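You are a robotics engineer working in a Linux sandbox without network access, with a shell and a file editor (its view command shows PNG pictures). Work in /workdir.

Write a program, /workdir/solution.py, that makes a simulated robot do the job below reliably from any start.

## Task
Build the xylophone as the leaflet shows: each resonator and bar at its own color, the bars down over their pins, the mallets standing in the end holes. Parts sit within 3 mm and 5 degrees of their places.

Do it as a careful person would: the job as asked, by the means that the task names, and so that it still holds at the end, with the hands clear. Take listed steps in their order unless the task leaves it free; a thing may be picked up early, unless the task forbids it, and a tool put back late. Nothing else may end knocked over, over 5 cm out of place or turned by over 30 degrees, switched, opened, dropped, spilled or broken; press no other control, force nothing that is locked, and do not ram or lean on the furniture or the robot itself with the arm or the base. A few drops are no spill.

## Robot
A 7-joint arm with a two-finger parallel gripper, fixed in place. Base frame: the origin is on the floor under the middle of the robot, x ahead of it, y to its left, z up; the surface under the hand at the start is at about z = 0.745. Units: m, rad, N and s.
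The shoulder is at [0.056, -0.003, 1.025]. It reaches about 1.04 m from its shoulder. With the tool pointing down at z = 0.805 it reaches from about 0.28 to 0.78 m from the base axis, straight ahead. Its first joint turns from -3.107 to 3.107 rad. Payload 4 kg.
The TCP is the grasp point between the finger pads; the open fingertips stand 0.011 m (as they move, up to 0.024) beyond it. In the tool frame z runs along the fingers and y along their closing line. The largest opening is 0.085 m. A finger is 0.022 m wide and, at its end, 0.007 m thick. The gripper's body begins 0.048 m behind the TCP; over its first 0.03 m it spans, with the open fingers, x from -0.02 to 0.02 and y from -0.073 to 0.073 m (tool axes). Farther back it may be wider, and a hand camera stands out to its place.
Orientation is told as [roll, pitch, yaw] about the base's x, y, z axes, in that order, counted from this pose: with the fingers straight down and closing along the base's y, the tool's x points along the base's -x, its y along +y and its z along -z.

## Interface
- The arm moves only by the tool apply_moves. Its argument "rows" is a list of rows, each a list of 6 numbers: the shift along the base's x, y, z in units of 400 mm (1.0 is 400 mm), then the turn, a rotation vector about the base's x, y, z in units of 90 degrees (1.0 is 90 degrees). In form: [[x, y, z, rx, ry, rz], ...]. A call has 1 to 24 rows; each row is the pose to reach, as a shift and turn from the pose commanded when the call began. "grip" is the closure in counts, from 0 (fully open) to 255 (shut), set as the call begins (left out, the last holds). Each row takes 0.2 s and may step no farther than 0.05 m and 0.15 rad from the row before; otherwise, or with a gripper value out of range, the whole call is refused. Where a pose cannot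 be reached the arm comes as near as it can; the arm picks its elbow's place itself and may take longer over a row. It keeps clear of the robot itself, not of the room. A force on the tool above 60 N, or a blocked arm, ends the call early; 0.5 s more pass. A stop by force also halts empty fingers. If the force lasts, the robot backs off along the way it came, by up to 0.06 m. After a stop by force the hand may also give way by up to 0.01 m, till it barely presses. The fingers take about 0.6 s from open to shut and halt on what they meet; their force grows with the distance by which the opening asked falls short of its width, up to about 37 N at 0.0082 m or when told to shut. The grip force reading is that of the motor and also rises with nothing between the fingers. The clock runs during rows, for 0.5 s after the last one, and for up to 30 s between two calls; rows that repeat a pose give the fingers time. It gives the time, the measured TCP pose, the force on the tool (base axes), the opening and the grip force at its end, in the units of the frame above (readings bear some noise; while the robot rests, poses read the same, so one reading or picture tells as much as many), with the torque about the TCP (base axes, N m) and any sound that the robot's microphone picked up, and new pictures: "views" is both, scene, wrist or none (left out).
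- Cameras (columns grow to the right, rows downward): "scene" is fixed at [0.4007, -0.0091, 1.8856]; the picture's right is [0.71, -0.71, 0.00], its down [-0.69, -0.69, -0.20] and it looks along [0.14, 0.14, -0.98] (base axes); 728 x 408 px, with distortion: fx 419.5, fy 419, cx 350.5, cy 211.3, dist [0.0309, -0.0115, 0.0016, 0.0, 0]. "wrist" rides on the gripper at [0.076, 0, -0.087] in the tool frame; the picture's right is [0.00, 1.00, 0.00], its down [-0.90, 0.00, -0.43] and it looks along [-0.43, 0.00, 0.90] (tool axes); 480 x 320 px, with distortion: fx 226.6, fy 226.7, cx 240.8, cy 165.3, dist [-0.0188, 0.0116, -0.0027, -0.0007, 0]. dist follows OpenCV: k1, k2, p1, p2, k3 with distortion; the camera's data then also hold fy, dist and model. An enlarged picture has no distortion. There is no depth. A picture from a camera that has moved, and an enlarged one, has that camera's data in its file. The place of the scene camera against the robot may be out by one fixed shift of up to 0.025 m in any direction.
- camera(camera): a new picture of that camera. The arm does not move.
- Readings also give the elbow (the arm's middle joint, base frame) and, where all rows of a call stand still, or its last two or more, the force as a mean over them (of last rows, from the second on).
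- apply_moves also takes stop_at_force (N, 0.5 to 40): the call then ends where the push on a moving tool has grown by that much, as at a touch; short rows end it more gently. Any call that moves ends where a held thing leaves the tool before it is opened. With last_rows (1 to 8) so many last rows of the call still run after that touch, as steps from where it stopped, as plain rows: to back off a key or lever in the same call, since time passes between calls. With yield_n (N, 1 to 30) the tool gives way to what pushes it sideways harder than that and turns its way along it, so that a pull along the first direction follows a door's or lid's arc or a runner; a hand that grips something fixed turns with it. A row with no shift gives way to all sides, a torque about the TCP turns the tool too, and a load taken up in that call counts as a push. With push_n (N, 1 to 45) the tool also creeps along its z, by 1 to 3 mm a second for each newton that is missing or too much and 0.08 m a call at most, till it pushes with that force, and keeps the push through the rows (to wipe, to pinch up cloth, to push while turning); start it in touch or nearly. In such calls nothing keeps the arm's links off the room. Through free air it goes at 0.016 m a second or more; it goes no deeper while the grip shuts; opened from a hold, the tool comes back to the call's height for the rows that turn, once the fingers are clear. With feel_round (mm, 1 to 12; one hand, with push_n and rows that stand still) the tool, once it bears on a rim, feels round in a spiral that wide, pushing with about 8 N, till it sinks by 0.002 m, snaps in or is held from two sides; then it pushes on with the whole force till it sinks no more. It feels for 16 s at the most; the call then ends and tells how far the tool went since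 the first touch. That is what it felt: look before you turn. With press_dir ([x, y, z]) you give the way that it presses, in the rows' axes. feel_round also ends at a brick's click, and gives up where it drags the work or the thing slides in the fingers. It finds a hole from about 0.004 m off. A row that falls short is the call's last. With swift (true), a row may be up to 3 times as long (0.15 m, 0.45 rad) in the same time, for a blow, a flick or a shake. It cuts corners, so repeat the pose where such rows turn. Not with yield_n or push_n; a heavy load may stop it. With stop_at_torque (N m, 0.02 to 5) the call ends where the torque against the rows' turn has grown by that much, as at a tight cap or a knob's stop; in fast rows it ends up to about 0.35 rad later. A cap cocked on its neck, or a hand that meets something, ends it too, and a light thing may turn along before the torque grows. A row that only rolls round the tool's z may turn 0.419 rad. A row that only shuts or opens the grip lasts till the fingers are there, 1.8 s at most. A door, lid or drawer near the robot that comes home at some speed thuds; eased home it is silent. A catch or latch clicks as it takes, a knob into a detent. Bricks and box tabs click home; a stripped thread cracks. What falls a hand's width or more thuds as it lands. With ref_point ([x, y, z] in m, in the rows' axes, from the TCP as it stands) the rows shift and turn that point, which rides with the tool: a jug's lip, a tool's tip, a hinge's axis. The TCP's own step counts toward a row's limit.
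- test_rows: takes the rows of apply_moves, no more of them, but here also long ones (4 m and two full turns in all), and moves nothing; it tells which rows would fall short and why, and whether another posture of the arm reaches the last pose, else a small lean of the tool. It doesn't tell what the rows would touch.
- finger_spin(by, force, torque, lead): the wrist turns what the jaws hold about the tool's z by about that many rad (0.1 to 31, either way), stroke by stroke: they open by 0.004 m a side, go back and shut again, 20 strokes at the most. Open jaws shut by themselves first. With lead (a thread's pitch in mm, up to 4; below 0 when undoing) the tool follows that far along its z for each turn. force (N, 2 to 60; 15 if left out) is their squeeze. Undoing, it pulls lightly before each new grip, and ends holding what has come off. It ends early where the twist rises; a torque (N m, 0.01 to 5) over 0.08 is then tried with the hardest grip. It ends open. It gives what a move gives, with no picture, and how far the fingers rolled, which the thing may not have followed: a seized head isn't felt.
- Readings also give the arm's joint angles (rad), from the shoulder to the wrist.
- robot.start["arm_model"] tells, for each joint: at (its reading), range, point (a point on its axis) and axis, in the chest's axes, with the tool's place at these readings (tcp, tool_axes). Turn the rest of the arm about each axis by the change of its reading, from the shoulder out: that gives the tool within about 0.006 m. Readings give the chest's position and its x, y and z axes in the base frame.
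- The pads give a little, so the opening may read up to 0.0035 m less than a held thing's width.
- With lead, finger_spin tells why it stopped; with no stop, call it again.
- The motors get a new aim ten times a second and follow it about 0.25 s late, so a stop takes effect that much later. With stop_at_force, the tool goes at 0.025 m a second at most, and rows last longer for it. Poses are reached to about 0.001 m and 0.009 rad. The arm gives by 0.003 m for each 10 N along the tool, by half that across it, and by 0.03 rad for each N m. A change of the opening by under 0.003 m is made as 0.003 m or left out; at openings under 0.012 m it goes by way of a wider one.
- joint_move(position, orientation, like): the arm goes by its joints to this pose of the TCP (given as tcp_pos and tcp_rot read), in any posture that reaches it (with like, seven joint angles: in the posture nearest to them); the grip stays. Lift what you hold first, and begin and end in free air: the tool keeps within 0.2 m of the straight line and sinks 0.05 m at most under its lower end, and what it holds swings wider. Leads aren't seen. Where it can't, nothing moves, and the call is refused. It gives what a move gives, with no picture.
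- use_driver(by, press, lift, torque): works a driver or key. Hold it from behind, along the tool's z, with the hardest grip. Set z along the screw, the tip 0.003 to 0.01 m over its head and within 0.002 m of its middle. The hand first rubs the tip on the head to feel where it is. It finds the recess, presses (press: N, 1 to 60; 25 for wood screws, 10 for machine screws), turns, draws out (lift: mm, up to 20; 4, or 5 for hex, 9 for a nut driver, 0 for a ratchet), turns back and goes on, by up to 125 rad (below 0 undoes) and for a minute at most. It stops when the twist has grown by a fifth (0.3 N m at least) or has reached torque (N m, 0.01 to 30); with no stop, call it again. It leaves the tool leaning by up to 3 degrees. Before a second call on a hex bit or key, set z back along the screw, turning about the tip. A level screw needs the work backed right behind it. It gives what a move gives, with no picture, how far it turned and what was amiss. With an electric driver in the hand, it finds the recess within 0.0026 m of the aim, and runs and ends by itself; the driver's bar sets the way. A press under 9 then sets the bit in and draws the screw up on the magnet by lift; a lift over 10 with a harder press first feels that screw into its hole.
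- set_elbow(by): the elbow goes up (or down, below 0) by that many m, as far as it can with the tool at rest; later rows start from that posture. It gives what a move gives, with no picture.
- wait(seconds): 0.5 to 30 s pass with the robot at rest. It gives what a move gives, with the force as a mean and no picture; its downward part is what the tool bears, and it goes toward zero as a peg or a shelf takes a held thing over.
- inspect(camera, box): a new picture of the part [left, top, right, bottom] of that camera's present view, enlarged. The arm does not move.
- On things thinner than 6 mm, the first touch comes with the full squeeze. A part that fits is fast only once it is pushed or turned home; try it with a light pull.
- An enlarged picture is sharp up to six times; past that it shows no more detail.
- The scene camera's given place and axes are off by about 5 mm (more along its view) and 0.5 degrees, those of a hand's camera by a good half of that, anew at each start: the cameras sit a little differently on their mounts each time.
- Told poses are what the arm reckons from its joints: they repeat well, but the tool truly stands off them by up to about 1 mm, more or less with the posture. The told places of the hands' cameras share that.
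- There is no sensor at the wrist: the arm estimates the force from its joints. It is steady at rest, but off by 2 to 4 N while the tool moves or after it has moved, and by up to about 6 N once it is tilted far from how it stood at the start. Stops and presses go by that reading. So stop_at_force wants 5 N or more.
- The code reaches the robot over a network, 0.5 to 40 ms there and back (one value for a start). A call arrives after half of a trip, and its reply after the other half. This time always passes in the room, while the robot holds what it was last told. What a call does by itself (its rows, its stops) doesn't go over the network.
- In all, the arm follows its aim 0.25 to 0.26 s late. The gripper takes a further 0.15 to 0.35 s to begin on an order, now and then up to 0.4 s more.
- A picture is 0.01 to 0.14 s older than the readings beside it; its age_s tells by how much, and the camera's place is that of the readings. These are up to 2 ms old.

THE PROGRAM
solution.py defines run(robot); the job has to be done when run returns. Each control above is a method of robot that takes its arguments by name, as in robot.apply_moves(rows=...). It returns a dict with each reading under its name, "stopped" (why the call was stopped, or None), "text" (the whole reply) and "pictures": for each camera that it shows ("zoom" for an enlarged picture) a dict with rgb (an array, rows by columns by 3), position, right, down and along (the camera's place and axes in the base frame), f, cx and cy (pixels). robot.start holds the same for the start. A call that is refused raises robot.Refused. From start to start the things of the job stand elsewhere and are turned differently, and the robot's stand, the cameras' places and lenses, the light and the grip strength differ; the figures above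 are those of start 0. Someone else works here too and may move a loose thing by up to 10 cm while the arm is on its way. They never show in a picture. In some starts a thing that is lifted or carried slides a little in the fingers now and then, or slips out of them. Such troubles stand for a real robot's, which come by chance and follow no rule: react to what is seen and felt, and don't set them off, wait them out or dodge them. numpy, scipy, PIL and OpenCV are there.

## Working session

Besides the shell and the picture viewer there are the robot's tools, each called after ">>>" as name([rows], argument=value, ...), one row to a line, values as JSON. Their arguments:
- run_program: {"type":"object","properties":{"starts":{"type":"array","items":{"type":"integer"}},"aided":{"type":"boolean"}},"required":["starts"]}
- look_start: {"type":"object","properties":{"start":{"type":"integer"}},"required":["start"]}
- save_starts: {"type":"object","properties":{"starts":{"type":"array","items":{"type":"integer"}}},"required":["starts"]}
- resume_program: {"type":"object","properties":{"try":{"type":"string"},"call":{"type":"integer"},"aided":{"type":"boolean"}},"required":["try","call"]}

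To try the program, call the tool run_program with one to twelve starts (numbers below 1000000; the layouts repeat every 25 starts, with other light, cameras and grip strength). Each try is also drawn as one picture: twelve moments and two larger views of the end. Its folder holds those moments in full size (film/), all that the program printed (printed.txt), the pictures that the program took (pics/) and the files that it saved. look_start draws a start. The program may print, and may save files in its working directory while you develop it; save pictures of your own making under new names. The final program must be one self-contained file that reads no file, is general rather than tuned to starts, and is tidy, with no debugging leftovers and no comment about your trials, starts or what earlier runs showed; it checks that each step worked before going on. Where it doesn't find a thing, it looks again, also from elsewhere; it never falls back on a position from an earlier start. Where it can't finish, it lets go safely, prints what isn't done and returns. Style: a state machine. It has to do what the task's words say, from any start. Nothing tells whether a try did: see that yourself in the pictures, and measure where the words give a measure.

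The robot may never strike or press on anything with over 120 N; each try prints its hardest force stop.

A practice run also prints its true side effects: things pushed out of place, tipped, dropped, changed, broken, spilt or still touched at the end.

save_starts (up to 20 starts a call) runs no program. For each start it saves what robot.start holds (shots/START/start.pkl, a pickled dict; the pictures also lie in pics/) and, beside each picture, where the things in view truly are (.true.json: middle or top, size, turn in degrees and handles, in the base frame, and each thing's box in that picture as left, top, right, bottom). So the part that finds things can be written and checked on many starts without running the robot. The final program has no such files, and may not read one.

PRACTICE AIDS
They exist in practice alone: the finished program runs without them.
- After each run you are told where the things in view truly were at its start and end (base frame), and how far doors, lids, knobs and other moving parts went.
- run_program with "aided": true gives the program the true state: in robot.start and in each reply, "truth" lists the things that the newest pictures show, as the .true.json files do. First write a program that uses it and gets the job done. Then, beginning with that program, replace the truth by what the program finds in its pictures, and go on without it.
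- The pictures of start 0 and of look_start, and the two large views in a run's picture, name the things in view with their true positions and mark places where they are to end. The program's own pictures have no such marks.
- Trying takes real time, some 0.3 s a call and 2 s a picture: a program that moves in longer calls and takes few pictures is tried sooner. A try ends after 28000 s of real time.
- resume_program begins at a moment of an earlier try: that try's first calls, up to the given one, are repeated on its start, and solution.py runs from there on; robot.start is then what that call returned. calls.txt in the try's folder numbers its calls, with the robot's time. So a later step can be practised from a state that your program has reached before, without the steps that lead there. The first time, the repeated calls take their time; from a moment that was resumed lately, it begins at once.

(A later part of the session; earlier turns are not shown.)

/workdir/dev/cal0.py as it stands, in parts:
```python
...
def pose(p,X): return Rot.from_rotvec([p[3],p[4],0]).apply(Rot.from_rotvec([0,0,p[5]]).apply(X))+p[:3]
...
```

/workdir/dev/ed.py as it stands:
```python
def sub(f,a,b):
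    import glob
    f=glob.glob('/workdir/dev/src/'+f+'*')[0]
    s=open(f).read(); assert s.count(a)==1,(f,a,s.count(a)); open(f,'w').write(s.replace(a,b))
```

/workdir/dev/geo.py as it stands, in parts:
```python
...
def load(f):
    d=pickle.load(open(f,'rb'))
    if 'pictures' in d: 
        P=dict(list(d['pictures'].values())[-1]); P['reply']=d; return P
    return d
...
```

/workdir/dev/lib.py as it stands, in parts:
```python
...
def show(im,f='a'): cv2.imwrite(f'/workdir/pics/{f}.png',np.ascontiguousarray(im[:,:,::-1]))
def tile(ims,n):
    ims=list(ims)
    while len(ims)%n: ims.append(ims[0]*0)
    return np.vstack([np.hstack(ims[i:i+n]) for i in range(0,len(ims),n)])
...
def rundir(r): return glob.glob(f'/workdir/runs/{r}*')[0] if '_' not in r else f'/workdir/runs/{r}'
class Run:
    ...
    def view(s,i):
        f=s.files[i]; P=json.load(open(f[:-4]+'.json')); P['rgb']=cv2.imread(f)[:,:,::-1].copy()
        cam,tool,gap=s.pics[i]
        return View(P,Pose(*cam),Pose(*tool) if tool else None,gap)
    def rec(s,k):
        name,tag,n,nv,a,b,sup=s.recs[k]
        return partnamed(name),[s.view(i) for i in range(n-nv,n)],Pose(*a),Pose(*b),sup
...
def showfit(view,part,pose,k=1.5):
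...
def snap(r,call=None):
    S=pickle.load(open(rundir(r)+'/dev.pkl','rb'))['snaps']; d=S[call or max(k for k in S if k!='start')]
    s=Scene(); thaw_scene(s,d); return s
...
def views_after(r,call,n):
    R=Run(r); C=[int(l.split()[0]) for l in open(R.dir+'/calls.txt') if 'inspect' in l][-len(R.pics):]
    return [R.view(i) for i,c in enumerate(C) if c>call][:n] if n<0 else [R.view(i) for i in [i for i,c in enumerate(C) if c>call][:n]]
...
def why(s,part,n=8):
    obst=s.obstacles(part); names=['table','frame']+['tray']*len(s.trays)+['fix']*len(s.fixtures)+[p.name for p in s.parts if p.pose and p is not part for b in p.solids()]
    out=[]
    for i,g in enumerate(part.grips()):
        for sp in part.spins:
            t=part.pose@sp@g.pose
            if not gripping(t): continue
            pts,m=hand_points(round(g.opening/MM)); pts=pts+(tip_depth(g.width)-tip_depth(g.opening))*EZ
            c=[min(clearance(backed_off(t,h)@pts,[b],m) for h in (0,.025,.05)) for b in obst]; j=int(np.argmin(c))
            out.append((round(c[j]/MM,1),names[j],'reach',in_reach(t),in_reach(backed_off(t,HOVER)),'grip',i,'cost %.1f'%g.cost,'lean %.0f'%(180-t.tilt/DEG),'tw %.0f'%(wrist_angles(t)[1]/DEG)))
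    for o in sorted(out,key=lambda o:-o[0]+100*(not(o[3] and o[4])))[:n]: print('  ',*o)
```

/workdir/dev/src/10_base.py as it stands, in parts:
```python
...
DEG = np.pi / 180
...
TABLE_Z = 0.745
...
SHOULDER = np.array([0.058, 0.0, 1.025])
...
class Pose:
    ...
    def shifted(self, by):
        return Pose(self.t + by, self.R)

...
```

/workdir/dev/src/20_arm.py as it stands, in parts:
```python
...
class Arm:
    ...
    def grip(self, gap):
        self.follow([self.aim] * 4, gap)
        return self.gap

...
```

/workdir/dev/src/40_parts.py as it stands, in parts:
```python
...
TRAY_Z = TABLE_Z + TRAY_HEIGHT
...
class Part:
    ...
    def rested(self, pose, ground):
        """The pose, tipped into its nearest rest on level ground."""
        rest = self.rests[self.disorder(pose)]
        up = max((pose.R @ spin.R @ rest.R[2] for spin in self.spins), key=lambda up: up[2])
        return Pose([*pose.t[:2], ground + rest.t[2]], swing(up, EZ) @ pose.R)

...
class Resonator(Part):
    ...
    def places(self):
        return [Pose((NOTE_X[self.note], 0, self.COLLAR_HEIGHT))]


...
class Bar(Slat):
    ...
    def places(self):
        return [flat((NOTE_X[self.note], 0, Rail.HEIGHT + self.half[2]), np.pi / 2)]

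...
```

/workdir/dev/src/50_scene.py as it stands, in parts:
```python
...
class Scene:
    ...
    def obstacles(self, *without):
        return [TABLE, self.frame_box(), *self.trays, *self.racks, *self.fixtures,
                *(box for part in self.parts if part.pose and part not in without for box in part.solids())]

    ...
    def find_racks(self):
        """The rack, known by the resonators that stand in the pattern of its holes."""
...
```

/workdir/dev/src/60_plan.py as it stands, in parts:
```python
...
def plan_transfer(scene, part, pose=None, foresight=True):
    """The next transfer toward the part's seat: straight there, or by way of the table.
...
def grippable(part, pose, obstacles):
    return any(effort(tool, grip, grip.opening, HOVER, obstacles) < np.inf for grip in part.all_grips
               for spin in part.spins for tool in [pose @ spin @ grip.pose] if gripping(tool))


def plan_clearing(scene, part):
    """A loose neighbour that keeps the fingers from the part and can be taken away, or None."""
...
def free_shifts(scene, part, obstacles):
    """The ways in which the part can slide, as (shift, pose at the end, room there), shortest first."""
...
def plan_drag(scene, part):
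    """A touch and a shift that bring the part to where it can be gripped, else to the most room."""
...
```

```bash
cd /workdir/dev; cat src/15_vision.py src/30_frame.py; cat ts.py sv.py q.py
```

```text
# ================================================================ pictures
def to_lab(rgb):
    return cv2.cvtColor(np.asarray(rgb, np.float32) / 255, cv2.COLOR_RGB2Lab)


def balanced(rgb):
    """The picture from 0 to 1, rid of the colour that the light casts on the table's wood nearby."""
    small = cv2.resize(rgb, (48, 32), interpolation=cv2.INTER_AREA) + 2.0
    tint = np.log(small / TABLE_WOOD)
    tint, light = tint - tint[..., 1:2], small.max(axis=2)
    lit = (light > max(0.6 * np.percentile(light, 90), 90)) & (light < 250)
    cast = np.zeros_like(tint)
    for spread, blur in ((0.25, 12), (0.12, 7), (0.08, 5)):
        weight = lit * np.exp(-(((tint - cast) * (1, 1, 1.5) / spread) ** 2).sum(axis=2))
        total, share = (cv2.GaussianBlur(image, (0, 0), blur) for image in (weight[..., None] * tint, weight))
        cast = np.clip((total + 0.05 * cast) / (share[..., None] + 0.05), (-0.15, 0, -0.25), (0.5, 0, 0.2))
    return np.float32(rgb * np.exp(-cv2.resize(cast, rgb.shape[1::-1])) / 255)


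def told_camera(picture):
    axes = np.column_stack([picture[name] for name in ("right", "down", "along")])
    return Pose(picture["position"], Rotation.from_matrix(axes).as_matrix())


class View:
    """A picture without distortion, with the true pose of its camera."""

    def __init__(self, picture, camera, tool=None, gap=0.0):
        self.rgb = picture["rgb"]
        self.lab = to_lab(self.rgb)
        smooth = cv2.GaussianBlur(balanced(self.rgb), (0, 0), 0.7)
        self.hue, self.saturation, self.value = cv2.split(cv2.cvtColor(smooth, cv2.COLOR_RGB2HSV))
        self.f, self.centre = picture["f"], np.array([picture["cx"], picture["cy"]])
        self.camera, self.tool = camera, tool
        self.size = np.array(self.rgb.shape[1::-1])
        self.screens = [box.placed(tool) for box in finger_boxes(gap)] if tool else []
        self.clear = 1 - self.covered_by(self.screens)

    def project(self, points):
        local = self.camera.inv @ points
        return self.f * local[..., :2] / np.maximum(local[..., 2:], 1e-3) + self.centre

    def covered_by(self, boxes):
        mask = np.zeros(self.rgb.shape[:2], np.float32)
        for box in boxes:
            pixels = np.clip(self.project(box.corners()), -9999, 9999).round().astype(np.int32)
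            cv2.fillConvexPoly(mask, cv2.convexHull(pixels), 1.0)
        return mask

    def frames(self, points, border):
        pixels = self.project(points)
        return np.all((pixels > border) & (pixels < self.size - 1 - border), axis=-1)

    def sees(self, points, screens=()):
        seen = self.frames(points, 5)
        for box in [*self.screens, *screens]:
            seen &= ~box.hides(self.camera.t, points)
        return seen

    def read(self, pixels, image, border=cv2.BORDER_CONSTANT):
        """Values of the image at a two-dimensional array of pixel positions."""
        return cv2.remap(image, pixels.astype(np.float32), None, cv2.INTER_LINEAR, borderMode=border)

    def pixel_size(self, point):
        return (self.camera.inv @ point)[2] / self.f

    def hue_near(self, hue, spread):
        return ramp(np.abs(np.abs(np.abs(self.hue - hue) - 180) - 180), 1.5 * spread, 0.7 * spread)

    @cached_property
    def paints(self):
        """For each note, how much each pixel looks like its paint."""
        return [self.hue_near(hue, spread) * np.interp(self.saturation, saturations, (0, 1, 1, 0))
                * ramp(self.value, dark, 1.6 * dark) for hue, spread, saturations, dark in PAINT_RANGE]

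    @cached_property
    def wooden(self):
        return (self.hue_near(28, 16) > 0.5) & (np.abs(self.saturation - 0.46) < 0.26) & (self.value > 0.4)

    @cached_property
    def beside_wood(self):
        """Each pixel's saturation and brightness as shares of those of the table's wood."""
        wood = self.wooden if self.wooden.any() else ~self.wooden
        return [image / np.median(image[wood]) for image in (self.saturation, self.value)]

    def grey(self, darkest, lightest):
        """How grey each pixel is, within shares of the wood's brightness."""
        saturation, light = self.beside_wood
        return ramp(saturation, 0.85, 0.6) * (light > darkest) * (light < lightest)

    @cached_property
    def dark_brown(self):
        saturation, light = self.beside_wood
        return self.hue_near(16, 18) * ramp(saturation, 0.6, 0.85) * ramp(light, 0.7, 0.55)


def stands_out(image, size, limit):
    """How much brighter each pixel is than its neighbourhood, from -0.5 to 0.5."""
    light = np.log(image + 0.03)
    return np.clip((light - cv2.blur(light, (size, size))) / limit, -1, 1) / 2


def grid_on(pose, half, step):
    """A grid of points on the xy plane of a pose; x runs along the rows."""
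    x, y = (np.arange(-round(h / step), round(h / step) + 1) * step for h in half)
    return pose @ np.stack([*np.meshgrid(x, y), np.zeros((len(y), len(x)))], axis=-1)


class Survey:
    """Views of a patch of the table, merged on level planes to search for shapes."""
    STEP = 2 * MM

    def __init__(self, views, middle, half, known=()):
        self.views, self.middle, self.half = views, middle, half
        self.grid = grid_on(flat([*middle.t[:2], 0], middle.yaw), half, self.STEP)
        self.open = [view.clear for view in views]
        self.pass_over(known)

    def pass_over(self, boxes):
        """Leaves things that are already accounted for out of later searches."""
        self.open = [mask * (1 - view.covered_by(boxes)) for view, mask in zip(self.views, self.open)]

    def with_only(self, known):
        """The same survey, with nothing but these boxes passed over."""
        return Survey(self.views, self.middle, self.half, known)

    def fill(self, feature, shapes):
        """The mean of feature(view) over each row of points."""
        total = seen = 0
        for view, mask in zip(self.views, self.open):
            pixels = view.project(shapes)
            total += view.read(pixels, np.float32(feature(view) * mask)).sum(axis=1)
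            seen += view.read(pixels, mask).sum(axis=1)
        return total / np.maximum(seen, 1.5 * shapes.shape[1])

    def plan(self, feature, z):
        """The mean of feature(view) on the grid at height z."""
        ground = self.ground(z)
        corners = np.array([(0, 0), (-1, 0), (-1, -1), (0, -1)]) % ground.shape[1::-1]
        total = np.zeros((*ground.shape[:2], 2), np.float32)
        for view, mask in zip(self.views, self.open):
            local = view.camera.inv @ ground[corners[:, 1], corners[:, 0]]
            pixels = view.f * local[:, :2] / local[:, 2:] + view.centre
            warp = cv2.getPerspectiveTransform(np.float32(pixels), np.float32(corners))
            total += cv2.warpPerspective(np.float32(np.dstack([feature(view) * mask, mask])), warp,
                                         ground.shape[1::-1])
        return total[..., 0] / np.maximum(total[..., 1], 0.5)

    def ground(self, z):
        return self.grid + z * EZ

    def search(self, clues, z, size, yaws=(0.0,), count=2, apart=0.02):
        """The poses of the best matches at height z; a clue is a feature and its pattern(x, y)."""
        plans = [self.plan(feature, z) for feature, _ in clues]
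        ground, local = self.ground(z), grid_on(Pose(), (size, size), self.STEP)
        best, best_yaw = np.full(plans[0].shape, -np.inf), np.zeros(plans[0].shape)
        for yaw in yaws:
            x, y, _ = np.moveaxis(flat((0, 0, 0), yaw).inv @ local, -1, 0)
            score = sum(cv2.filter2D(plan, -1, np.float32(pattern(x, y)), borderType=cv2.BORDER_CONSTANT)
                        for plan, (_, pattern) in zip(plans, clues))
            best_yaw[score > best] = yaw
            best = np.maximum(best, score)
        matches = []
        for _ in range(count):
            at = np.unravel_index(best.argmax(), best.shape)
            if best[at] > 0.1:
                matches.append(flat(ground[at], self.middle.yaw + best_yaw[at]))
            best[np.linalg.norm(ground - ground[at], axis=-1) < apart] = -np.inf
        return matches


def contrast(inside, *outsides):
    """A pattern that gives the mean over `inside` less the means over the `outsides`."""
    return inside / inside.sum() - sum(part / part.sum() for part in outsides) / max(len(outsides), 1)


def slab_pattern(long, wide, halo=0.006):
    def pattern(x, y):
        along, across = np.abs(x) - long, np.abs(y) - wide
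        return contrast(ramp(np.maximum(along, across), 1 * MM, -1 * MM),
                        (along < 0) & (across > 2 * MM) & (across < halo),
                        (across < 0) & (along > 2 * MM) & (along < halo + 2 * MM))
    return pattern


def ring_pattern(*rings):
    """The first ring against the others; each is given by its two radii."""
    def pattern(x, y):
        radius = np.hypot(x, y)
        return contrast(*(ramp(radius, inner - MM, inner + MM) * ramp(radius, outer + MM, outer - MM)
                          for inner, outer in rings))
    return pattern


# ================================================================ fitting models to edges
@dataclass
class Edges:
    """Points on the borders of even faces, with the way along and the way into the face."""
    points: np.ndarray
    along: np.ndarray
    inward: np.ndarray
    face: np.ndarray

    @staticmethod
    def of(points, along, inward):
        along, inward = (np.broadcast_to(v, points.shape) for v in (along, inward))
        return Edges(points, along, inward, np.zeros(len(points), int))

    @staticmethod
    def joined(pieces, one_face=False):
        """All the pieces; their faces stay apart unless they are to count as one."""
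        pieces = [piece for piece in pieces if len(piece.points)] or [NO_EDGES]
        firsts = np.cumsum([0] + [piece.face.max(initial=0) + 1 for piece in pieces])
        faces = np.concatenate([piece.face + first for piece, first in zip(pieces, firsts)])
        columns = zip(*((piece.points, piece.along, piece.inward) for piece in pieces))
        return Edges(*map(np.concatenate, columns), faces * (not one_face))

    def __getitem__(self, keep):
        return Edges(self.points[keep], self.along[keep], self.inward[keep], self.face[keep])

    def placed(self, pose):
        return Edges(pose @ self.points, self.along @ pose.R.T, self.inward @ pose.R.T, self.face)


NO_EDGES = Edges.of(np.zeros((0, 3)), EX, EY)


def line(a, b, inward, count):
    a, b = np.array(a, float), np.array(b, float)
    share = (np.arange(count)[:, None] + 0.5) / count
    return Edges.of(a + share * (b - a), unit(b - a), inward)


def oblong(centre, half, counts):
    pieces = []
    for side in (-1, 1):
        for along, across, long, wide, count in ((EX, EY, half[0], half[1], counts[0]),
                                                 (EY, EX, half[1], half[0], counts[1])):
            middle, reach = centre + side * wide * across, (long - 1 * MM) * along
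            pieces.append(line(middle - reach, middle + reach, -side * across, count))
    return Edges.joined(pieces, one_face=True)


def circle(centre, radius, count, hole=False, middle=0.0, spread=np.pi):
    angle = middle + ((np.arange(count) + 0.5) / count * 2 - 1) * spread
    out = np.column_stack([np.cos(angle), np.sin(angle), np.zeros(count)])
    return Edges.of(centre + radius * out, np.cross(EZ, out), out if hole else -out)


def flanks(eye, half, bottom, counts):
    """The lower borders of those sides of a block that show from the eye."""
    pieces = []
    for across, along, count in ((1, 0, counts[0]), (0, 1, counts[1])):
        out, reach = np.eye(3)[across] * np.sign(eye[across]), np.eye(3)[along] * half[along]
        middle = out * half[across] + bottom * EZ
        if (eye - middle) @ out > 0:
            pieces.append(line(middle - reach, middle + reach, EZ, count))
    return Edges.joined(pieces)


def wall(eye, radius, low, high, count, foot=np.zeros(3)):
    """The two outlines of an upright cylinder's wall."""
    sight = eye - foot
    spread = np.arccos(radius / max(np.hypot(*sight[:2]), radius))
    outs = [level(bearing(sight) + side * spread) for side in (-1, 1) if spread > 0.5]
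    return Edges.joined([line(foot + radius * out + low * EZ, foot + radius * out + high * EZ, -out, count)
                         for out in outs])


def rim(eye, radius, z, inward, count):
    """The arc where the near side of an upright cylinder's wall ends."""
    spread = np.arccos(radius / max(np.hypot(*eye[:2]), radius))
    arc = circle(z * EZ, radius, count * (spread > 0.5), middle=bearing(eye), spread=0.8 * spread)
    return Edges.of(arc.points, arc.along, inward * EZ)


def clear_of_disc(edges, eye, radius, z):
    """The edges that a level disc on the z axis does not hide."""
    ray = eye - edges.points
    share = (z - edges.points[:, 2]) / ray[:, 2]
    crossing = edges.points + share[:, None] * ray
    return edges[(share < 0) | (share > 1) | (np.hypot(*crossing[:, :2].T) > radius)]


def find_edges(view, edges, reach):
    """Looks across each edge for where its face's colour ends: places, normals, strengths."""
    at = view.project(edges.points)
    along = unit(view.project(edges.points + 0.1 * MM * edges.along) - at)
    normal = along[:, ::-1] * (1, -1)
    inside = view.project(edges.points + 0.1 * MM * edges.inward) - at
    normal *= np.where((normal * inside).sum(axis=1) > 0, -1, 1)[:, None]
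    pad = 6
    offsets = np.arange(-np.ceil(2 * reach) - pad, np.ceil(2 * reach) + pad + 1) / 2
    across = at[:, None] + normal[:, None] * offsets[:, None]
    profile = sum(view.read(across + k * along[:, None], view.lab, cv2.BORDER_REPLICATE)
                  for k in (-1, 0, 1)) / 3
    slope = 2 * np.linalg.norm(gaussian_filter1d(profile, 1.7, axis=1, order=1), axis=2)
    before = np.roll(profile, 4, axis=1)
    usual = np.zeros((len(at), 3))
    sample = len(offsets) // 2 - int(min(reach, 3)) - 4
    for face in np.unique(edges.face):
        usual[edges.face == face] = np.median(profile[edges.face == face, sample], axis=0)
    odd = np.linalg.norm((before - usual[:, None]) * (0.7, 1, 1), axis=2)
    peak = (slope >= np.roll(slope, 1, axis=1)) & (slope > np.roll(slope, -1, axis=1))
    merit = peak * np.sqrt(slope) / (1 + (odd / 10) ** 2) / (1 + (offsets / reach) ** 2)
    rows, best = np.arange(len(at)), merit[:, pad:-pad].argmax(axis=1) + pad
    left, top, right = (slope[rows, best + k] for k in (-1, 0, 1))
    fine = np.clip((left - right) / (2 * np.minimum(left - 2 * top + right, -1e-6)), -0.5, 0.5)
    strength = ramp(top, 0.8, 2.8) * peak[rows, best] * (odd[rows, best] < 30)
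    return at + normal * (offsets[best] + fine / 2)[:, None], normal, strength


@dataclass
class Fit:
    pose: Pose
    support: float = 0.0
    count: int = 0


def fit(views, model, start, sigma, reach, screens=(), axes=None):
    """The pose near `start` at which the model's edges lie on those of the views.

    `model(eye)` gives the edges that show from a point in the model's axes; `sigma` is how far
    the start may be off, along and about the given axes or its own. The support is the share of
    the edges that are found; a long part gets little from its sides where its ends are missing.
    """
    sigma = np.maximum(np.array(sigma, float), 1e-7)
    step, support, count = np.zeros(6), 0.0, 0
    for search in (reach, reach / 2, 1 * MM, 1 * MM):
        pose, found, traits = start.nudged(step, axes), [], []
        for view in views:
            if view.frames(pose.t, -600):
                edges = model(pose.inv @ view.camera.t)
                edges = edges[view.sees(pose @ edges.points, screens)]
                if len(edges.points):
                    world = edges.placed(pose)
                    pixels = max(search / view.pixel_size(world.points.mean(axis=0)), 2.0)
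                    at, normal, strength = find_edges(view, world, pixels)
                    found.append((view, edges.points, at, normal))
                    traits.append((strength, np.full(len(at), pixels), np.abs(edges.inward[:, 0]) > 0.7))
        count = sum(len(points) for _, points, _, _ in found)
        if count < 12:
            return Fit(pose)
        strength, window, crosswise = map(np.concatenate, zip(*traits))

        def misses(trial):
            moved = start.nudged(trial, axes)
            return np.concatenate([((view.project(moved @ points) - at) * normal).sum(axis=1)
                                   for view, points, at, normal in found])

        miss = misses(step)
        slopes = np.column_stack([(misses(step + 1e-5 * e) - miss) / 1e-5 for e in np.eye(6)])
        for share in (0.6, 0.4, 0.25, 0.25):
            weight = strength / (1 + (miss / (share * window)) ** 2) ** 2 / (share * window) ** 2 / 4
            stiffness = slopes.T @ (slopes * weight[:, None]) + np.diag(sigma ** -2)
            step = step - np.linalg.solve(stiffness, slopes.T @ (weight * miss) + step / sigma ** 2)
            miss = misses(step)
        hits = strength * (np.abs(miss) < window / 2)
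        support = min(hits.mean(), hits[crosswise].mean() + 0.3 if crosswise.sum() > 8 else 1)
    return Fit(start.nudged(step, axes), support, count)


def best_fit(views, model, starts, sigma, reach, screens=(), axes=None, enough=0.9, margin=0.02):
    """The best of the fits from several starts; a later start has to win by the margin."""
    best = Fit(starts[0])
    for start in starts:
        found = fit(views, model, start, sigma, reach, screens, axes)
        if found.support > best.support + margin:
            best = found
        if best.support > enough:
            break
    return best


def around(pose, *distances):
    """The pose, and copies shifted to all sides by each distance."""
    return [pose] + [pose.shifted(distance * level(pose.yaw + angle))
                     for distance in distances for angle in np.arange(8) * np.pi / 4]


def leeway(shift, lift, tilt, spin):
    """A `sigma` for `fit`, from millimetres and degrees."""
    return np.r_[np.array([shift, shift, lift]) * MM, np.array([tilt, tilt, spin]) * DEG]


# ================================================================ finding the frame
def deck_edges(notes):
    """The colour marks of the notes, and the dark blocks at the ends of the deck."""
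    marks = [oblong(np.array([NOTE_X[n], side * MARK_Y, 0]), MARK_HALF, (5, 2)) for n in notes for side in (-1, 1)]
    middle, half = (FRAME_HALF[0] + DECK_HALF[0]) / 2, ((FRAME_HALF[0] - DECK_HALF[0]) / 2, DECK_HALF[1])
    blocks = [Edges.joined([oblong(side * middle * EX, half, (4, 12)),
                            circle(side * END_HOLE_X * EX, END_HOLE_RADIUS, 8, hole=True)], one_face=True)
              for side in (-1, 1)]
    return Edges.joined(marks + blocks)


def search_frame(view, near, half, bars):
    """The best match of the deck's colours near a point: its score and the frame's pose.

    The notes of the mounted `bars` show those in place of their marks.
    """
    step = 3 * MM
    ground = grid_on(flat([*near[:2], DECK_Z]), (half, half), step)
    local = grid_on(Pose(), (0.18, 0.18), step)
    paints = (to_lab([PAINT])[0] - to_lab([[DECK_WOOD]])[0])[:, 1:]
    reach = np.zeros(8)
    reach[[bar.note for bar in bars]] = [bar.half[0] for bar in bars]
    layers = []
    for z, notes in ((0.0, reach == 0), (Rail.HEIGHT + Bar.THICKNESS, reach > 0)):
        if notes.any():
            chroma = view.read(view.project(ground + z * EZ), view.lab[..., 1:] * view.clear[..., None])
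            layers.append((chroma - cv2.blur(chroma, (15, 15)), notes))
    best = (-1.0, None)
    for yaw in np.arange(0, 360, 3) * DEG:
        x, y, _ = np.moveaxis(flat((0, 0, 0), yaw).inv @ local, -1, 0)
        note = np.abs(x[..., None] - NOTE_X).argmin(axis=-1)
        painted = (np.abs(x - NOTE_X[note]) < MARK_HALF[0]) & (
            (np.abs(np.abs(y) - MARK_Y) < MARK_HALF[1]) | (np.abs(y) < reach[note]))
        pattern = cv2.GaussianBlur(paints[note] * painted[..., None], (0, 0), 0.8)
        pattern -= cv2.blur(pattern, (15, 15))
        deck = (np.abs(x) < DECK_HALF[0]) & (np.abs(y) < np.maximum(reach[note], 0.03) + 0.015)
        match = power = 0
        for chroma, notes in layers:
            field = np.float32(deck & notes[note])
            match += cv2.matchTemplate(chroma, pattern * field[..., None], cv2.TM_CCORR)
            power += cv2.matchTemplate((chroma ** 2).sum(axis=2) + 4, field, cv2.TM_CCORR)
        score = match / np.sqrt(power * (pattern[deck] ** 2).sum())
        row, column = np.unravel_index(score.argmax(), score.shape)
        if score[row, column] > best[0]:
            middle = len(local) // 2
            best = (float(score[row, column]), flat(ground[row + middle, column + middle], yaw))
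    return best


def calibrate(mount, tools, sightings, frame):
    """The camera's true mount, the frame's pose and the largest miss that is left, from the
    frame's pose in the camera at each tool pose."""
    corners = np.array([(x, y, 0) for x in (-0.14, 0.14) for y in (-0.03, 0.03)])

    def misses(x):
        true_mount, true_frame = mount.nudged(x[:6]), frame.nudged(np.r_[x[6:9], 0, 0, x[9]])
        gaps = [(tool @ true_mount @ seen) @ corners - true_frame @ corners
                for tool, seen in zip(tools, sightings)]
        return np.r_[np.ravel(gaps) / (0.7 * MM), x[:3] / (4 * MM), x[3:6] / (0.6 * DEG),
                     (true_frame.t[2] - DECK_Z) / (1 * MM)]

    x = least_squares(misses, np.zeros(10), loss="soft_l1", x_scale=MM).x
    worst = np.abs(misses(x)[:-7]).max() * 0.7 * MM
    return mount.nudged(x[:6]), frame.nudged(np.r_[x[6:9], 0, 0, x[9]]), worst
from lib import *
ims=[]
for a in sys.argv[1:]:
    r,c=a.split(':'); c=int(c)
    s,part,V=redo_search(r,c); ims.append(showfit(V[1],part,part.pose,1.0))
    if not part.lost:
        t=plan_transfer(s,part); print('   plan',t and (round(t.cost,1),t.seat is not None))
show(tile(ims,3))
from wb import *
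import itertools
lo,hi=map(int,sys.argv[1:3])
for name,V,ref in itertools.islice(cases(),lo,hi):
    s=Scene(); s.frame=ref.frame; t=time.time(); s.take_in(V); bad=[]
    for p in s.parts:
        Q=[q for q in ref.parts if q.name==p.name and q.pose]
        d=min([np.linalg.norm(p.pose.t-q.pose.t) for q in Q],default=9) if p.pose else -1
        if d<0 or d>.003: bad.append((p.name,round(d*1e3,1)))
    print(name,'%.0fs'%(time.time()-t),bad,len(s.trays),len(s.fixtures),(s.bare[:,2]>.045).sum(),flush=True)
# only what is unusual
import sys,glob,re
for r in sys.argv[1:]:
  for d in sorted(glob.glob(f'/workdir/runs/{r}*')):
    L=open(d+'/log.txt').read().split('\n'); print('==',d[14:],open(d+'/printed.txt').read().strip()[-110:]); st=''; nsurv=0; low={}; inS=False; out=[]
    for l in L:
        w=l.split()
        if not w: continue
        if len(w)>2 and w[1][0]=='#':
            st=' '.join(w[1:2]+[w[2][:4]]+[x[:4] for x in w[3:]]); inS=w[2]=='SURVEY' and nsurv==0; nsurv+=w[2]=='SURVEY'
            if w[2] in('SURVEY','FIND_FRAME','SET_DOWN','PUSH') and not inS and w[1]!='#0': out.append(w[0]+'s '+st)
        elif w[0]=='search':
            m=re.search(r'([\d.]+) (\d+) ([\d.]+) <',l)
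            if not inS or not m or float(m.group(3))<.5: out.append('  '+l.strip()[:100])
        elif w[0] in('SETBACK','doubt','path'): out.append(st+' | '+l.strip()[:100])
        elif w[0] in('stop','stop:'):
            if 'SET_' not in st or 'force on' not in l: out.append(st+' | stop '+('force' if 'force on' in l else l[8:75])+' '+l[l.find('['):][:60])
        elif w[0] in('aside','above','frame','held','check'):
            v=float(w[2] if w[0]=='above' else w[1])
            if v<low.get(w[0],(9,))[0]: low[w[0]]=(v,st)
            if w[0]=='held' and max(abs(float(x)) for x in re.findall(r'-?[\d.]+',' '.join(w[3:])))>2.5: out.append(st+' | '+l.strip())
            if w[0]=='check':
                x=[float(t) for t in re.findall(r'-?[\d.]+',' '.join(w[3:]))]
                if 'mall' in st: low['m'+st[:4]]=(x[4],'%.0fmm'%((x[0]**2+x[1]**2)**.5))
                elif max(map(abs,x[:2]))>1.6 or abs(x[2])>2.5 or x[4]>1.5: out.append(st+' | '+l.strip())
    for o in out[:16]: print('  ',o)
    if len(out)>16: print('   ...',len(out)-16,'more')
    print('   low:',' '.join(f'{k} {v[0]} ({v[1].split()[0]})' for k,v in low.items()))
```

```bash
cd /workdir/dev; ls /workdir/runs | tr '\n' ' '; grep -l "drag" /workdir/runs/*/log.txt | tr '\n' ' '; for f in $(grep -l "DRAG\|PUSH" /workdir/runs/*/log.txt); do echo $f; grep -n -A4 "DRAG\|PUSH" $f | head -12; done
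```

```text
003_start15 004_start5 005_start5 006_start5 007_start5 008_start15 009_start0 009_start12 010_start1 010_start12 010_start13 010_start16 010_start17 010_start18 010_start2 010_start20 010_start21 010_start3 010_start6 010_start7 011_start5 012_start5 013_start5 014_start5 015_start5 016_start5 017_start5 018_start5 019_start5 020_start5 021_start5 022_start5 023_start5 024_start5 025_start5 026_start5 027_start5 028_start101 028_start104 028_start108 028_start109 029_start104 030_start104 031_start100 031_start102 031_start103 031_start106 031_start107 031_start112 032_start113 032_start117 032_start118 032_start120 032_start131 032_start132 033_start134 033_start135 033_start136 033_start139 033_start140 033_start141 033_start144 033_start146 033_start147 033_start148 033_start149 033_start155 034_start135 /workdir/runs/034_start135/log.txt /workdir/runs/034_start135/log.txt
18:224 #108 DRAG yellow resonator
19-  drag <631.2 -449.1 805.5 y-30.0 t150.0> [-90.0, 0.0, 0.0]
20-  path 13 room -3.30 top 1.10
21-  stop stopped in row 18: the force on the tool changed by as much as was asked; the commanded pose now lies on the row's line, as far along as the tool got [1.8, 1.2, 2.0] [0.2, -0.5, 9.0] 
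22-  touched [0.2, -0.5, -1.0] [1.8, 1.2, 2.0]
--
32:266 #120 DRAG yellow resonator
33-  drag <639.4 -448.6 806.3 y-150.0 t150.0> [-90.0, 0.0, 0.0]
34-  stop stopped in row 18: the force on the tool changed by as much as was asked; the commanded pose now lies on the row's line, as far along as the tool got [0.0, -0.2, 1.5] [-0.2, -1.3, 9.3] 
35-  touched [-0.2, -1.3, -0.7] [0.0, -0.2, 1.5]
36-  wiped [-87.4, -3.5, -21.0] [4.7, -3.4, 7.0]
--
```

```bash
cd /workdir/dev; python3 q.py 031_start100; cat /workdir/runs/031_start100/log.txt | tail -40 | cut -c1-200
```

```text
== 031_start100 Not mounted: orange bar, teal bar, blue bar, purple bar, pink bar, mallet, mallet
   #171 MOUN pin rail | stop force [-0.7, 0.6, 1.3] [-0.6, -0.0, 5.0] 
   #171 MOUN pin rail | held 0.82 71 [0.0, -0.0, 3.7] [-0.0, 1.6, 0.0]
   #222 LOCA oran bar | SETBACK orange bar there is no way to grip the part
     search orange bar 0.96 222 0.96 <663.0 388.2 761.5 y89.4 t0.6>
   #237 LOCA oran bar | SETBACK orange bar there is no way to grip the part
     search orange bar 0.96 222 0.96 <663.2 388.1 761.0 y89.4 t1.4>
   #252 LOCA oran bar | SETBACK orange bar there is no way to grip the part
     search orange bar 0.96 222 0.96 <663.1 388.2 761.2 y89.4 t0.8>
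   #290 MOUN gree bar | held 0.83 64 [3.3, 0.2, -0.2] [0.0, -1.2, 0.1]
   #290 MOUN gree bar | held 0.85 71 [-3.1, 0.0, 0.7] [-0.0, 1.1, 0.0]
   #299 LOCA oran bar | SETBACK orange bar there is no way to grip the part
     search orange bar 0.95 222 0.95 <663.0 388.3 760.6 y89.4 t1.9>
   #314 LOCA oran bar | SETBACK orange bar there is no way to grip the part
     search orange bar 0.95 222 0.95 <663.2 388.0 761.0 y89.4 t1.0>
   #329 LOCA oran bar | SETBACK orange bar there is no way to grip the part
     search orange bar 0.96 222 0.96 <663.4 388.3 761.1 y89.4 t4.1>
   ... 4 more
   low: aside 0.73 (#100) above 0.73 (#34) frame 0.76 (#298) held 0.78 (#274) check 0.85 (#129)
  aside 0.86 74 <-0.6 -0.3 0.8 y-0.1 t1.6>
SETBACK orange bar there is no way to grip the part
556 #316 RECOVER orange bar
563 #319 REVIEW orange bar
  frame 0.97 155 <0.2 0.0 -0.0 y0.0 t0.0>
  frame 0.99 222 <-0.4 -0.1 -0.1 y-0.0 t0.0>
567 #323 SEARCH orange bar
  search orange bar 0.95 222 0.95 <663.2 388.0 761.0 y89.4 t1.0>
575 #329 CHOOSE orange bar
575 #329 LOCATE orange bar
  aside 0.89 88 <0.6 0.2 0.4 y0.2 t1.1>
SETBACK orange bar there is no way to grip the part
582 #331 RECOVER orange bar
588 #334 REVIEW orange bar
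  frame 0.96 156 <0.2 0.1 0.2 y0.0 t0.0>
  frame 1.00 222 <-0.0 -0.2 -0.2 y-0.0 t0.0>
592 #338 SEARCH orange bar
  search orange bar 0.96 222 0.96 <663.4 388.3 761.1 y89.4 t4.1>
600 #344 CHOOSE orange bar
600 #344 LOCATE orange bar
  aside 0.89 88 <0.3 0.1 0.6 y0.3 t4.9>
SETBACK orange bar there is no way to grip the part
606 #346 RECOVER orange bar
613 #349 REVIEW orange bar
  frame 0.96 155 <0.0 0.2 0.2 y0.0 t0.0>
  frame 0.99 222 <-0.0 -0.2 -0.2 y-0.0 t0.0>
617 #353 SEARCH orange bar
  search orange bar 0.96 222 0.96 <663.1 388.1 761.0 y89.3 t0.7>
625 #359 CHOOSE orange bar
625 #359 LOCATE orange bar
  aside 0.86 74 <0.5 -0.1 1.6 y0.1 t1.0>
SETBACK orange bar there is no way to grip the part
632 #361 RECOVER orange bar
639 #364 REVIEW orange bar
  frame 0.97 157 <0.3 0.3 0.1 y0.0 t0.0>
  frame 0.99 222 <-0.2 -0.3 -0.2 y-0.0 t0.0>
644 #368 SEARCH orange bar
  search orange bar 0.95 222 0.95 <663.0 388.2 761.0 y89.4 t0.4>
652 #374 CHOOSE orange bar
652 #374 PARK orange bar
```

```bash
cd /workdir/dev; Q=1 python3 - <<'EOF'
from lib import *
s=snap('031_start100')
print('frame',s.frame.t,s.frame.yaw/DEG)
for t in s.trays: print('tray',t.pose.t,t.pose.yaw/DEG)
for p in s.loose:
    print(p.name,p.pose.t,round(p.pose.yaw/DEG,1),round(p.pose.tilt/DEG,1))
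for p in s.loose:
    if isinstance(p,Bar):
        t=time.time(); print(p.name,grippable(p,p.pose,s.obstacles(p)), '%.1f'%(time.time()-t))
R=Run('031_start100')
k=[i for i,r in enumerate(R.recs) if r[0]=='orange bar'][0]
part,V,a,b,sup=R.rec(k)
show(np.hstack([cv2.resize(R.view(0).rgb,None,fx=1.2,fy=1.2)[:480],showfit(V[0],part,b,1.5)[:480]]))
EOF
```

```text
frame [0.61 0.06 0.83] -83.08018373205267
tray [0.56 0.39 0.75] -1.3008848775074473
tray [ 0.55 -0.29  0.74] 0.07149049469270598
orange bar [0.66 0.39 0.76] 89.4 0.0
teal bar [0.49 0.39 0.76] 89.2 0.0
blue bar [0.73 0.45 0.76] -83.1 20.8
purple bar [0.58 0.39 0.76] 89.3 0.0
pink bar [0.45 0.4  0.76] 89.8 0.0
mallet [ 0.68 -0.21  0.93] -0.0 1.4
mallet [ 0.68 -0.26  0.93] 0.0 0.6
orange bar True 0.3
teal bar True 0.3
blue bar False 0.4
purple bar True 0.3
pink bar True 0.3
```

View /workdir/pics/a.png

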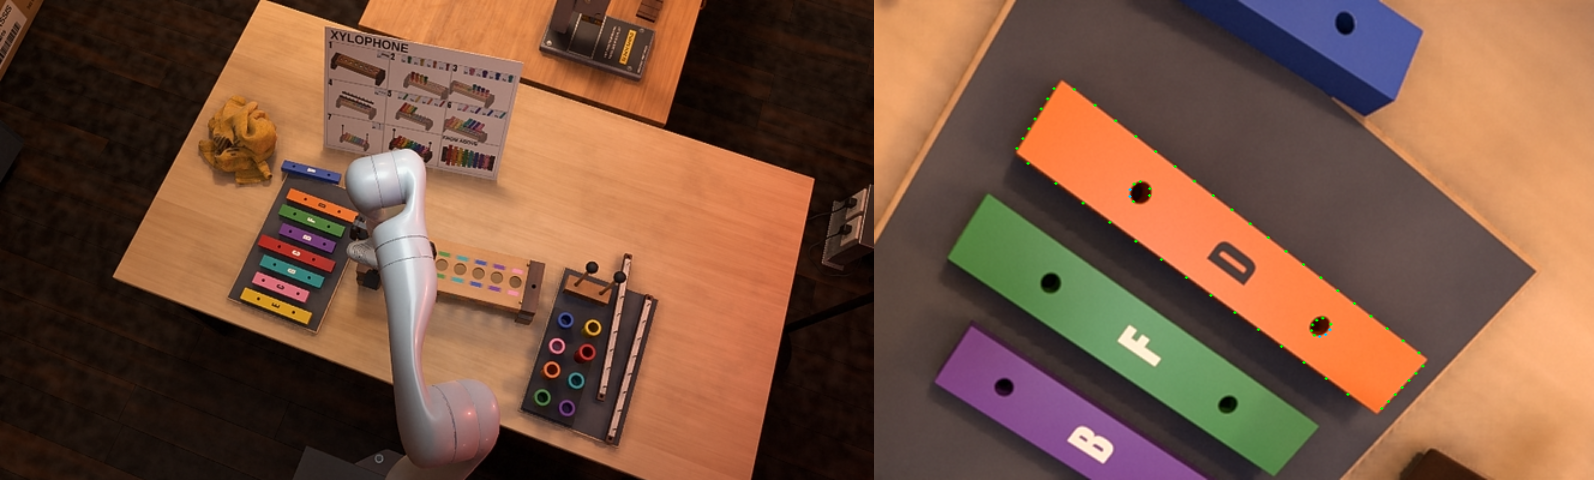

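```bash
cd /workdir/dev; Q=1 python3 - <<'EOF'
from lib import *
s=snap('031_start100')
F=s.frame
# mount everything before blue
for p in s.parts:
    if p.name in('orange bar','teal bar','purple bar','pink bar'):
        p.seat=p.places()[0]; p.pose=F@p.seat
p=[p for p in s.parts if p.name=='blue bar'][0]
print(p.pose.t*1e3,p.pose.R)
why(s,p,10)
obst=s.obstacles(p)
t=time.time()
n=0
for shift,pose,room in free_shifts(s,p,obst):
    if np.linalg.norm(shift)>.08: break
    print((shift*1e3).round(),(pose.t*1e3).round(),round(pose.tilt/DEG),round(room*1e3),grippable(p,pose,obst))
print(time.time()-t)
EOF
grep -h "blue" /workdir/start0/pics/*.json | head
```

```text
[733.67 447.22 757.22] [[ 0.12  0.93  0.35]
 [-0.99  0.13 -0.01]
 [-0.05 -0.35  0.94]]
   -6.2 tray reach True True grip 815 cost 16.7 lean 34 tw -93
   -6.2 tray reach True True grip 831 cost 16.7 lean 34 tw 87
   -7.4 tray reach True True grip 367 cost 15.2 lean 34 tw -90
   -7.4 tray reach True True grip 383 cost 15.2 lean 34 tw 90
   -7.4 tray reach True True grip 895 cost 21.7 lean 49 tw 106
   -7.6 tray reach True True grip 79 cost 10.5 lean 20 tw -106
   -7.6 tray reach True True grip 95 cost 10.5 lean 20 tw 74
   -7.8 tray reach True True grip 975 cost 13.7 lean 20 tw -100
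   -7.8 tray reach True True grip 991 cost 13.7 lean 20 tw 80
   -7.9 tray reach True True grip 1039 cost 16.7 lean 34 tw -81
[20.  0.  0.] [754. 447. 752.] 0 8 False
[20.  3.  0.] [753. 451. 752.] 0 7 False
[19.  7.  0.] [752. 454. 752.] 0 7 False
[17. 10.  0.] [751. 457. 752.] 0 6 False
[15. 13.  0.] [749. 460. 752.] 0 4 False
[13. 15.  0.] [747. 463. 752.] 0 3 False
[10. 17.  0.] [744. 465. 752.] 0 2 False
[ 7. 19.  0.] [741. 466. 752.] 0 1 False
[ 3. 20.  0.] [737. 467. 752.] 0 0 False
[ 0. 20.  0.] [734. 467. 752.] 0 -1 False
[ -0. -20.   0.] [734. 427. 752.] 0 -1 False
[  3. -20.   0.] [737. 428. 752.] 0 0 False
[  7. -19.   0.] [741. 428. 752.] 0 1 False
[ 10. -17.   0.] [744. 430. 752.] 0 2 False
[ 13. -15.   0.] [747. 432. 752.] 0 3 False
[ 15. -13.   0.] [749. 434. 752.] 0 4 False
[ 17. -10.   0.] [751. 437. 752.] 0 5 False
[19. -7.  0.] [752. 440. 752.] 0 6 False
[20. -3.  0.] [753. 444. 752.] 0 7 False
[40.  0.  0.] [774. 447. 752.] 0 23 False
[39.  7.  0.] [773. 454. 752.] 0 23 False
[38. 14.  0.] [771. 461. 752.] 0 23 False
[35. 20.  0.] [768. 467. 752.] 0 24 False
[31. 26.  0.] [764. 473. 752.] 0 20 False
[26. 31.  0.] [759. 478. 752.] 0 16 False
[20. 35.  0.] [754. 482. 752.] 0 11 False
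[14. 38.  0.] [747. 485. 752.] 0 5 False
[ 7. 39.  0.] [741. 487. 752.] 0 1 False
[ 0. 40.  0.] [734. 487. 752.] 0 -1 False
[ -0. -40.   0.] [734. 407. 752.] 0 -1 False
[  7. -39.   0.] [741. 408. 752.] 0 1 False
[ 14. -38.   0.] [747. 410. 752.] 0 4 False
[ 20. -35.   0.] [754. 413. 752.] 0 7 False
[ 26. -31.   0.] [759. 417. 752.] 0 11 False
[ 31. -26.   0.] [764. 422. 752.] 0 16 False
[ 35. -20.   0.] [768. 427. 752.] 0 20 False
[ 38. -14.   0.] [771. 434. 752.] 0 23 False
[39. -7.  0.] [773. 440. 752.] 0 24 False
[61. 35.  0.] [794. 482. 752.] 0 0 False
[54. 45.  0.] [787. 492. 752.] 0 5 False
[ -0. -70.   0.] [734. 377. 752.] 0 -1 False
[ 12. -69.   0.] [746. 378. 752.] 0 3 False
[ 24. -66.   0.] [758. 381. 752.] 0 10 False
[ 35. -61.   0.] [769. 387. 752.] 0 21 False
[ 45. -54.   0.] [779. 394. 752.] 0 26 False
[ 54. -45.   0.] [787. 402. 752.] 0 17 False
[ 61. -35.   0.] [794. 412. 752.] 0 10 False
[ 66. -24.   0.] [799. 423. 752.] 0 4 False
[ 69. -12.   0.] [803. 435. 752.] 0 -1 False
15.137111186981201
```

```bash
cd /workdir/dev; Q=1 python3 - <<'EOF'
from lib import *
s=snap('031_start100')
F=s.frame
for p in s.parts:
    if p.name in('orange bar','teal bar','purple bar','pink bar'):
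        p.seat=p.places()[0]; p.pose=F@p.seat
p=[p for p in s.parts if p.name=='blue bar'][0]
P=p.pose
for sh in ((.02,0),(.04,0),(.035,-.061)):
    p.pose=p.rested(P.shifted([*sh,0]),TABLE_Z); print(sh); why(s,p,4)
for b in s.fixtures: print(b.pose.t,b.half,b.pose.yaw/DEG)
EOF
```

```text
(0.02, 0)
   -4.1 table reach True True grip 582 cost 8.2 lean 31 tw -89
   -4.1 table reach True True grip 598 cost 8.2 lean 31 tw 91
   -4.1 table reach True True grip 1030 cost 9.7 lean 31 tw -86
   -4.1 table reach True True grip 1046 cost 9.7 lean 31 tw 94
(0.04, 0)
   -7.0 table reach True True grip 75 cost 8.0 lean 25 tw -105
   -7.0 table reach True True grip 91 cost 8.0 lean 25 tw 75
   -7.0 table reach True True grip 299 cost 9.7 lean 25 tw -108
   -7.0 table reach True True grip 315 cost 9.7 lean 25 tw 72
(0.035, -0.061)
   -2.9 table reach True True grip 967 cost 8.7 lean 18 tw -97
   -2.9 table reach True True grip 983 cost 8.7 lean 18 tw 83
   -4.1 table reach True True grip 134 cost 6.5 lean 31 tw -86
   -4.1 table reach True True grip 150 cost 6.5 lean 31 tw 94
[0.96 0.25 0.86] [0.22 0.05 0.18] -81.15240337547766
[ 0.68 -0.21  0.75] [0.03 0.02 0.03] -83.15240337547766
[ 0.68 -0.27  0.75] [0.03 0.02 0.03] -83.15240337547766
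```

```bash
cd /workdir/dev; python3 - <<'EOF'
from ed import sub
sub('40','''                for beyond, extra in ((0.0045 + lift - corner, 0), (0.004 - corner / 2, 2)):
''','''                shallow = [((0.0008 - corner) / np.cos(pitch * DEG), 2.5)] * (abs(roll) == 10)
                for beyond, extra in ((0.0045 + lift - corner, 0), (0.004 - corner / 2, 2), *shallow):
''')
EOF
Q=1 python3 - <<'EOF'
from lib import *
s=snap('031_start100')
F=s.frame
for p in s.parts:
    if p.name in('orange bar','teal bar','purple bar','pink bar'):
        p.seat=p.places()[0]; p.pose=F@p.seat
p=[p for p in s.parts if p.name=='blue bar'][0]
t=time.time(); tool,shift=plan_drag(s,p); print(tool.t,tool.tilt/DEG,shift*1e3,time.time()-t)
p.pose=p.rested(p.pose.shifted(shift),TABLE_Z)
t=time.time(); tr=plan_transfer(s,p); print(tr.cost,tr.seat,tr.goal.t,(p.pose@tr.grip.pose).R[:,2],time.time()-t)
for c in (106,118):
    s=snap('034_start135',c)
    s.racks=snap('033_start135',[k for k in pickle.load(open(rundir('033_start135')+'/dev.pkl','rb'))['snaps'] if k!='start'][1]).find_racks()
    print([ (b.pose.t,b.pose.yaw/DEG) for b in s.racks+s.trays])
    p=[p for p in s.parts if p.name=='yellow resonator'][0]; print(p.pose.t,p.pose.R[:,2])
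    t=time.time(); tr=plan_transfer(s,p); print('transfer',tr and tr.cost,time.time()-t)
    if not tr:
        why(s,p,4)
        print('clear',getattr(plan_clearing(s,p),'name',None))
        tool,shift=plan_drag(s,p); print(tool.t,tool.tilt/DEG,shift*1e3,time.time()-t)
        print(grippable(p,p.rested(p.pose.shifted(shift),TRAY_Z),s.obstacles(p)))
EOF
```

```text
[0.73 0.45 0.79] 150.0 [20.   34.64  0.  ] 9.542134046554565
13.828326868583732 None [0.43 0.04 0.75] [ 0.08  0.52 -0.85] 0.49408578872680664
[(array([ 0.51, -0.39,  0.75]), np.float64(-0.011601995638794405)), (array([0.55, 0.23, 0.75]), np.float64(-0.011601995638794405)), (array([ 0.55, -0.44,  0.74]), np.float64(3.145047765255377))]
[ 0.69 -0.45  0.77] [0.99 0.09 0.11]
transfer None 0.6329641342163086Traceback (most recent call last):
  File "<stdin>", line 18, in <module>
  File "/workdir/dev/lib.py", line 78, in why
    out.append((round(c[j]/MM,1),names[j],'reach',in_reach(t),in_reach(backed_off(t,HOVER)),'grip',i,'cost %.1f'%g.cost,'lean %.0f'%(180-t.tilt/DEG),'tw %.0f'%(wrist_angles(t)[1]/DEG)))
                                 ~~~~~^^^
IndexError: list index out of range
```

```bash
cd /workdir/dev; python3 - <<'EOF'
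from ed import sub
sub('60','''    for distance, way in product((0.02, 0.04, 0.07, 0.11, 0.16, 0.22), map(level, np.arange(0, 360, 10) * DEG)):
''','''    ways = sorted(map(level, np.arange(0, 360, 10) * DEG), key=lambda way: way @ (part.pose.t - SHOULDER))
    for distance, way in product((0.02, 0.04, 0.07, 0.11, 0.16, 0.22), ways):
''')
EOF
sed -i "s/\['tray'\]\*len(s.trays)+/['tray']*len(s.trays)+['rack']*len(s.racks)+/" lib.py
Q=1 python3 - <<'EOF'
from lib import *
s=snap('031_start100')
F=s.frame
for p in s.parts:
    if p.name in('orange bar','teal bar','purple bar','pink bar'):
        p.seat=p.places()[0]; p.pose=F@p.seat
p=[p for p in s.parts if p.name=='blue bar'][0]
t=time.time(); tool,shift=plan_drag(s,p); print(tool.t,tool.tilt/DEG,shift*1e3,time.time()-t)
p.pose=p.rested(p.pose.shifted(shift),TABLE_Z)
t=time.time(); tr=plan_transfer(s,p); print(tr.cost,tr.seat,tr.goal.t,(p.pose@tr.grip.pose).R[:,2],time.time()-t)
np.set_printoptions(precision=3)
for c in (106,118):
    s=snap('034_start135',c)
    s.racks=snap('033_start135',[k for k in pickle.load(open(rundir('033_start135')+'/dev.pkl','rb'))['snaps'] if k!='start'][1]).find_racks()
    print([ (b.pose.t,b.pose.yaw/DEG) for b in s.racks+s.trays])
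    p=[p for p in s.parts if p.name=='yellow resonator'][0]; print(p.pose.t,p.pose.R[:,2])
    t=time.time(); tr=plan_transfer(s,p); print('transfer',tr and tr.cost,time.time()-t)
    if not tr:
        why(s,p,4)
        print('clear',getattr(plan_clearing(s,p),'name',None))
        tool,shift=plan_drag(s,p); print(tool.t,tool.tilt/DEG,shift*1e3,time.time()-t)
        print(grippable(p,p.rested(p.pose.shifted(shift),TRAY_Z),s.obstacles(p)))
R=Run('034_start135')
V=views_after('034_start135',106,1)+views_after('034_start135',118,1)
show(tile([showfit(v,p,p.pose,1.5) for v in V],2))
EOF
```

```text
[0.73 0.45 0.79] 150.0 [ 20.   -34.64   0.  ] 8.403090000152588
9.567056580112816 None [0.43 0.04 0.75] [ 0.13  0.28 -0.95] 0.41248631477355957
[(array([ 0.506, -0.391,  0.755]), np.float64(-0.011601995638794405)), (array([0.555, 0.232, 0.745]), np.float64(-0.011601995638794405)), (array([ 0.554, -0.442,  0.745]), np.float64(3.145047765255377))]
[ 0.691 -0.447  0.773] [0.99  0.088 0.111]
transfer None 0.6516807079315186
   3.5 rack reach True True grip 39 cost 5.5 lean 20 tw -120
   1.4 tray reach True True grip 38 cost 2.5 lean 20 tw -120
   0.0 rack reach True True grip 18 cost 3.5 lean 48 tw 121
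   -0.5 rack reach True True grip 19 cost 6.5 lean 48 tw 121
clear None
[ 0.641 -0.453  0.805] 150.0 [-20.   0.   0.] 6.454512357711792
True
[(array([ 0.506, -0.391,  0.755]), np.float64(-0.011601995638794405)), (array([0.555, 0.232, 0.745]), np.float64(-0.011601995638794405)), (array([ 0.554, -0.442,  0.745]), np.float64(3.145047765255377))]
[ 0.688 -0.446  0.774] [0.988 0.024 0.152]
transfer None 0.7567596435546875
   1.7 rack reach True True grip 39 cost 5.5 lean 23 tw -119
   0.8 tray reach True True grip 38 cost 2.5 lean 23 tw -119
   -1.0 rack reach True True grip 18 cost 3.5 lean 51 tw 130
   -1.2 tray reach True True grip 25 cost 2.0 lean 44 tw 113
clear None
[ 0.64  -0.452  0.804] 135.0 [-20.   0.   0.] 6.6824023723602295
True
```

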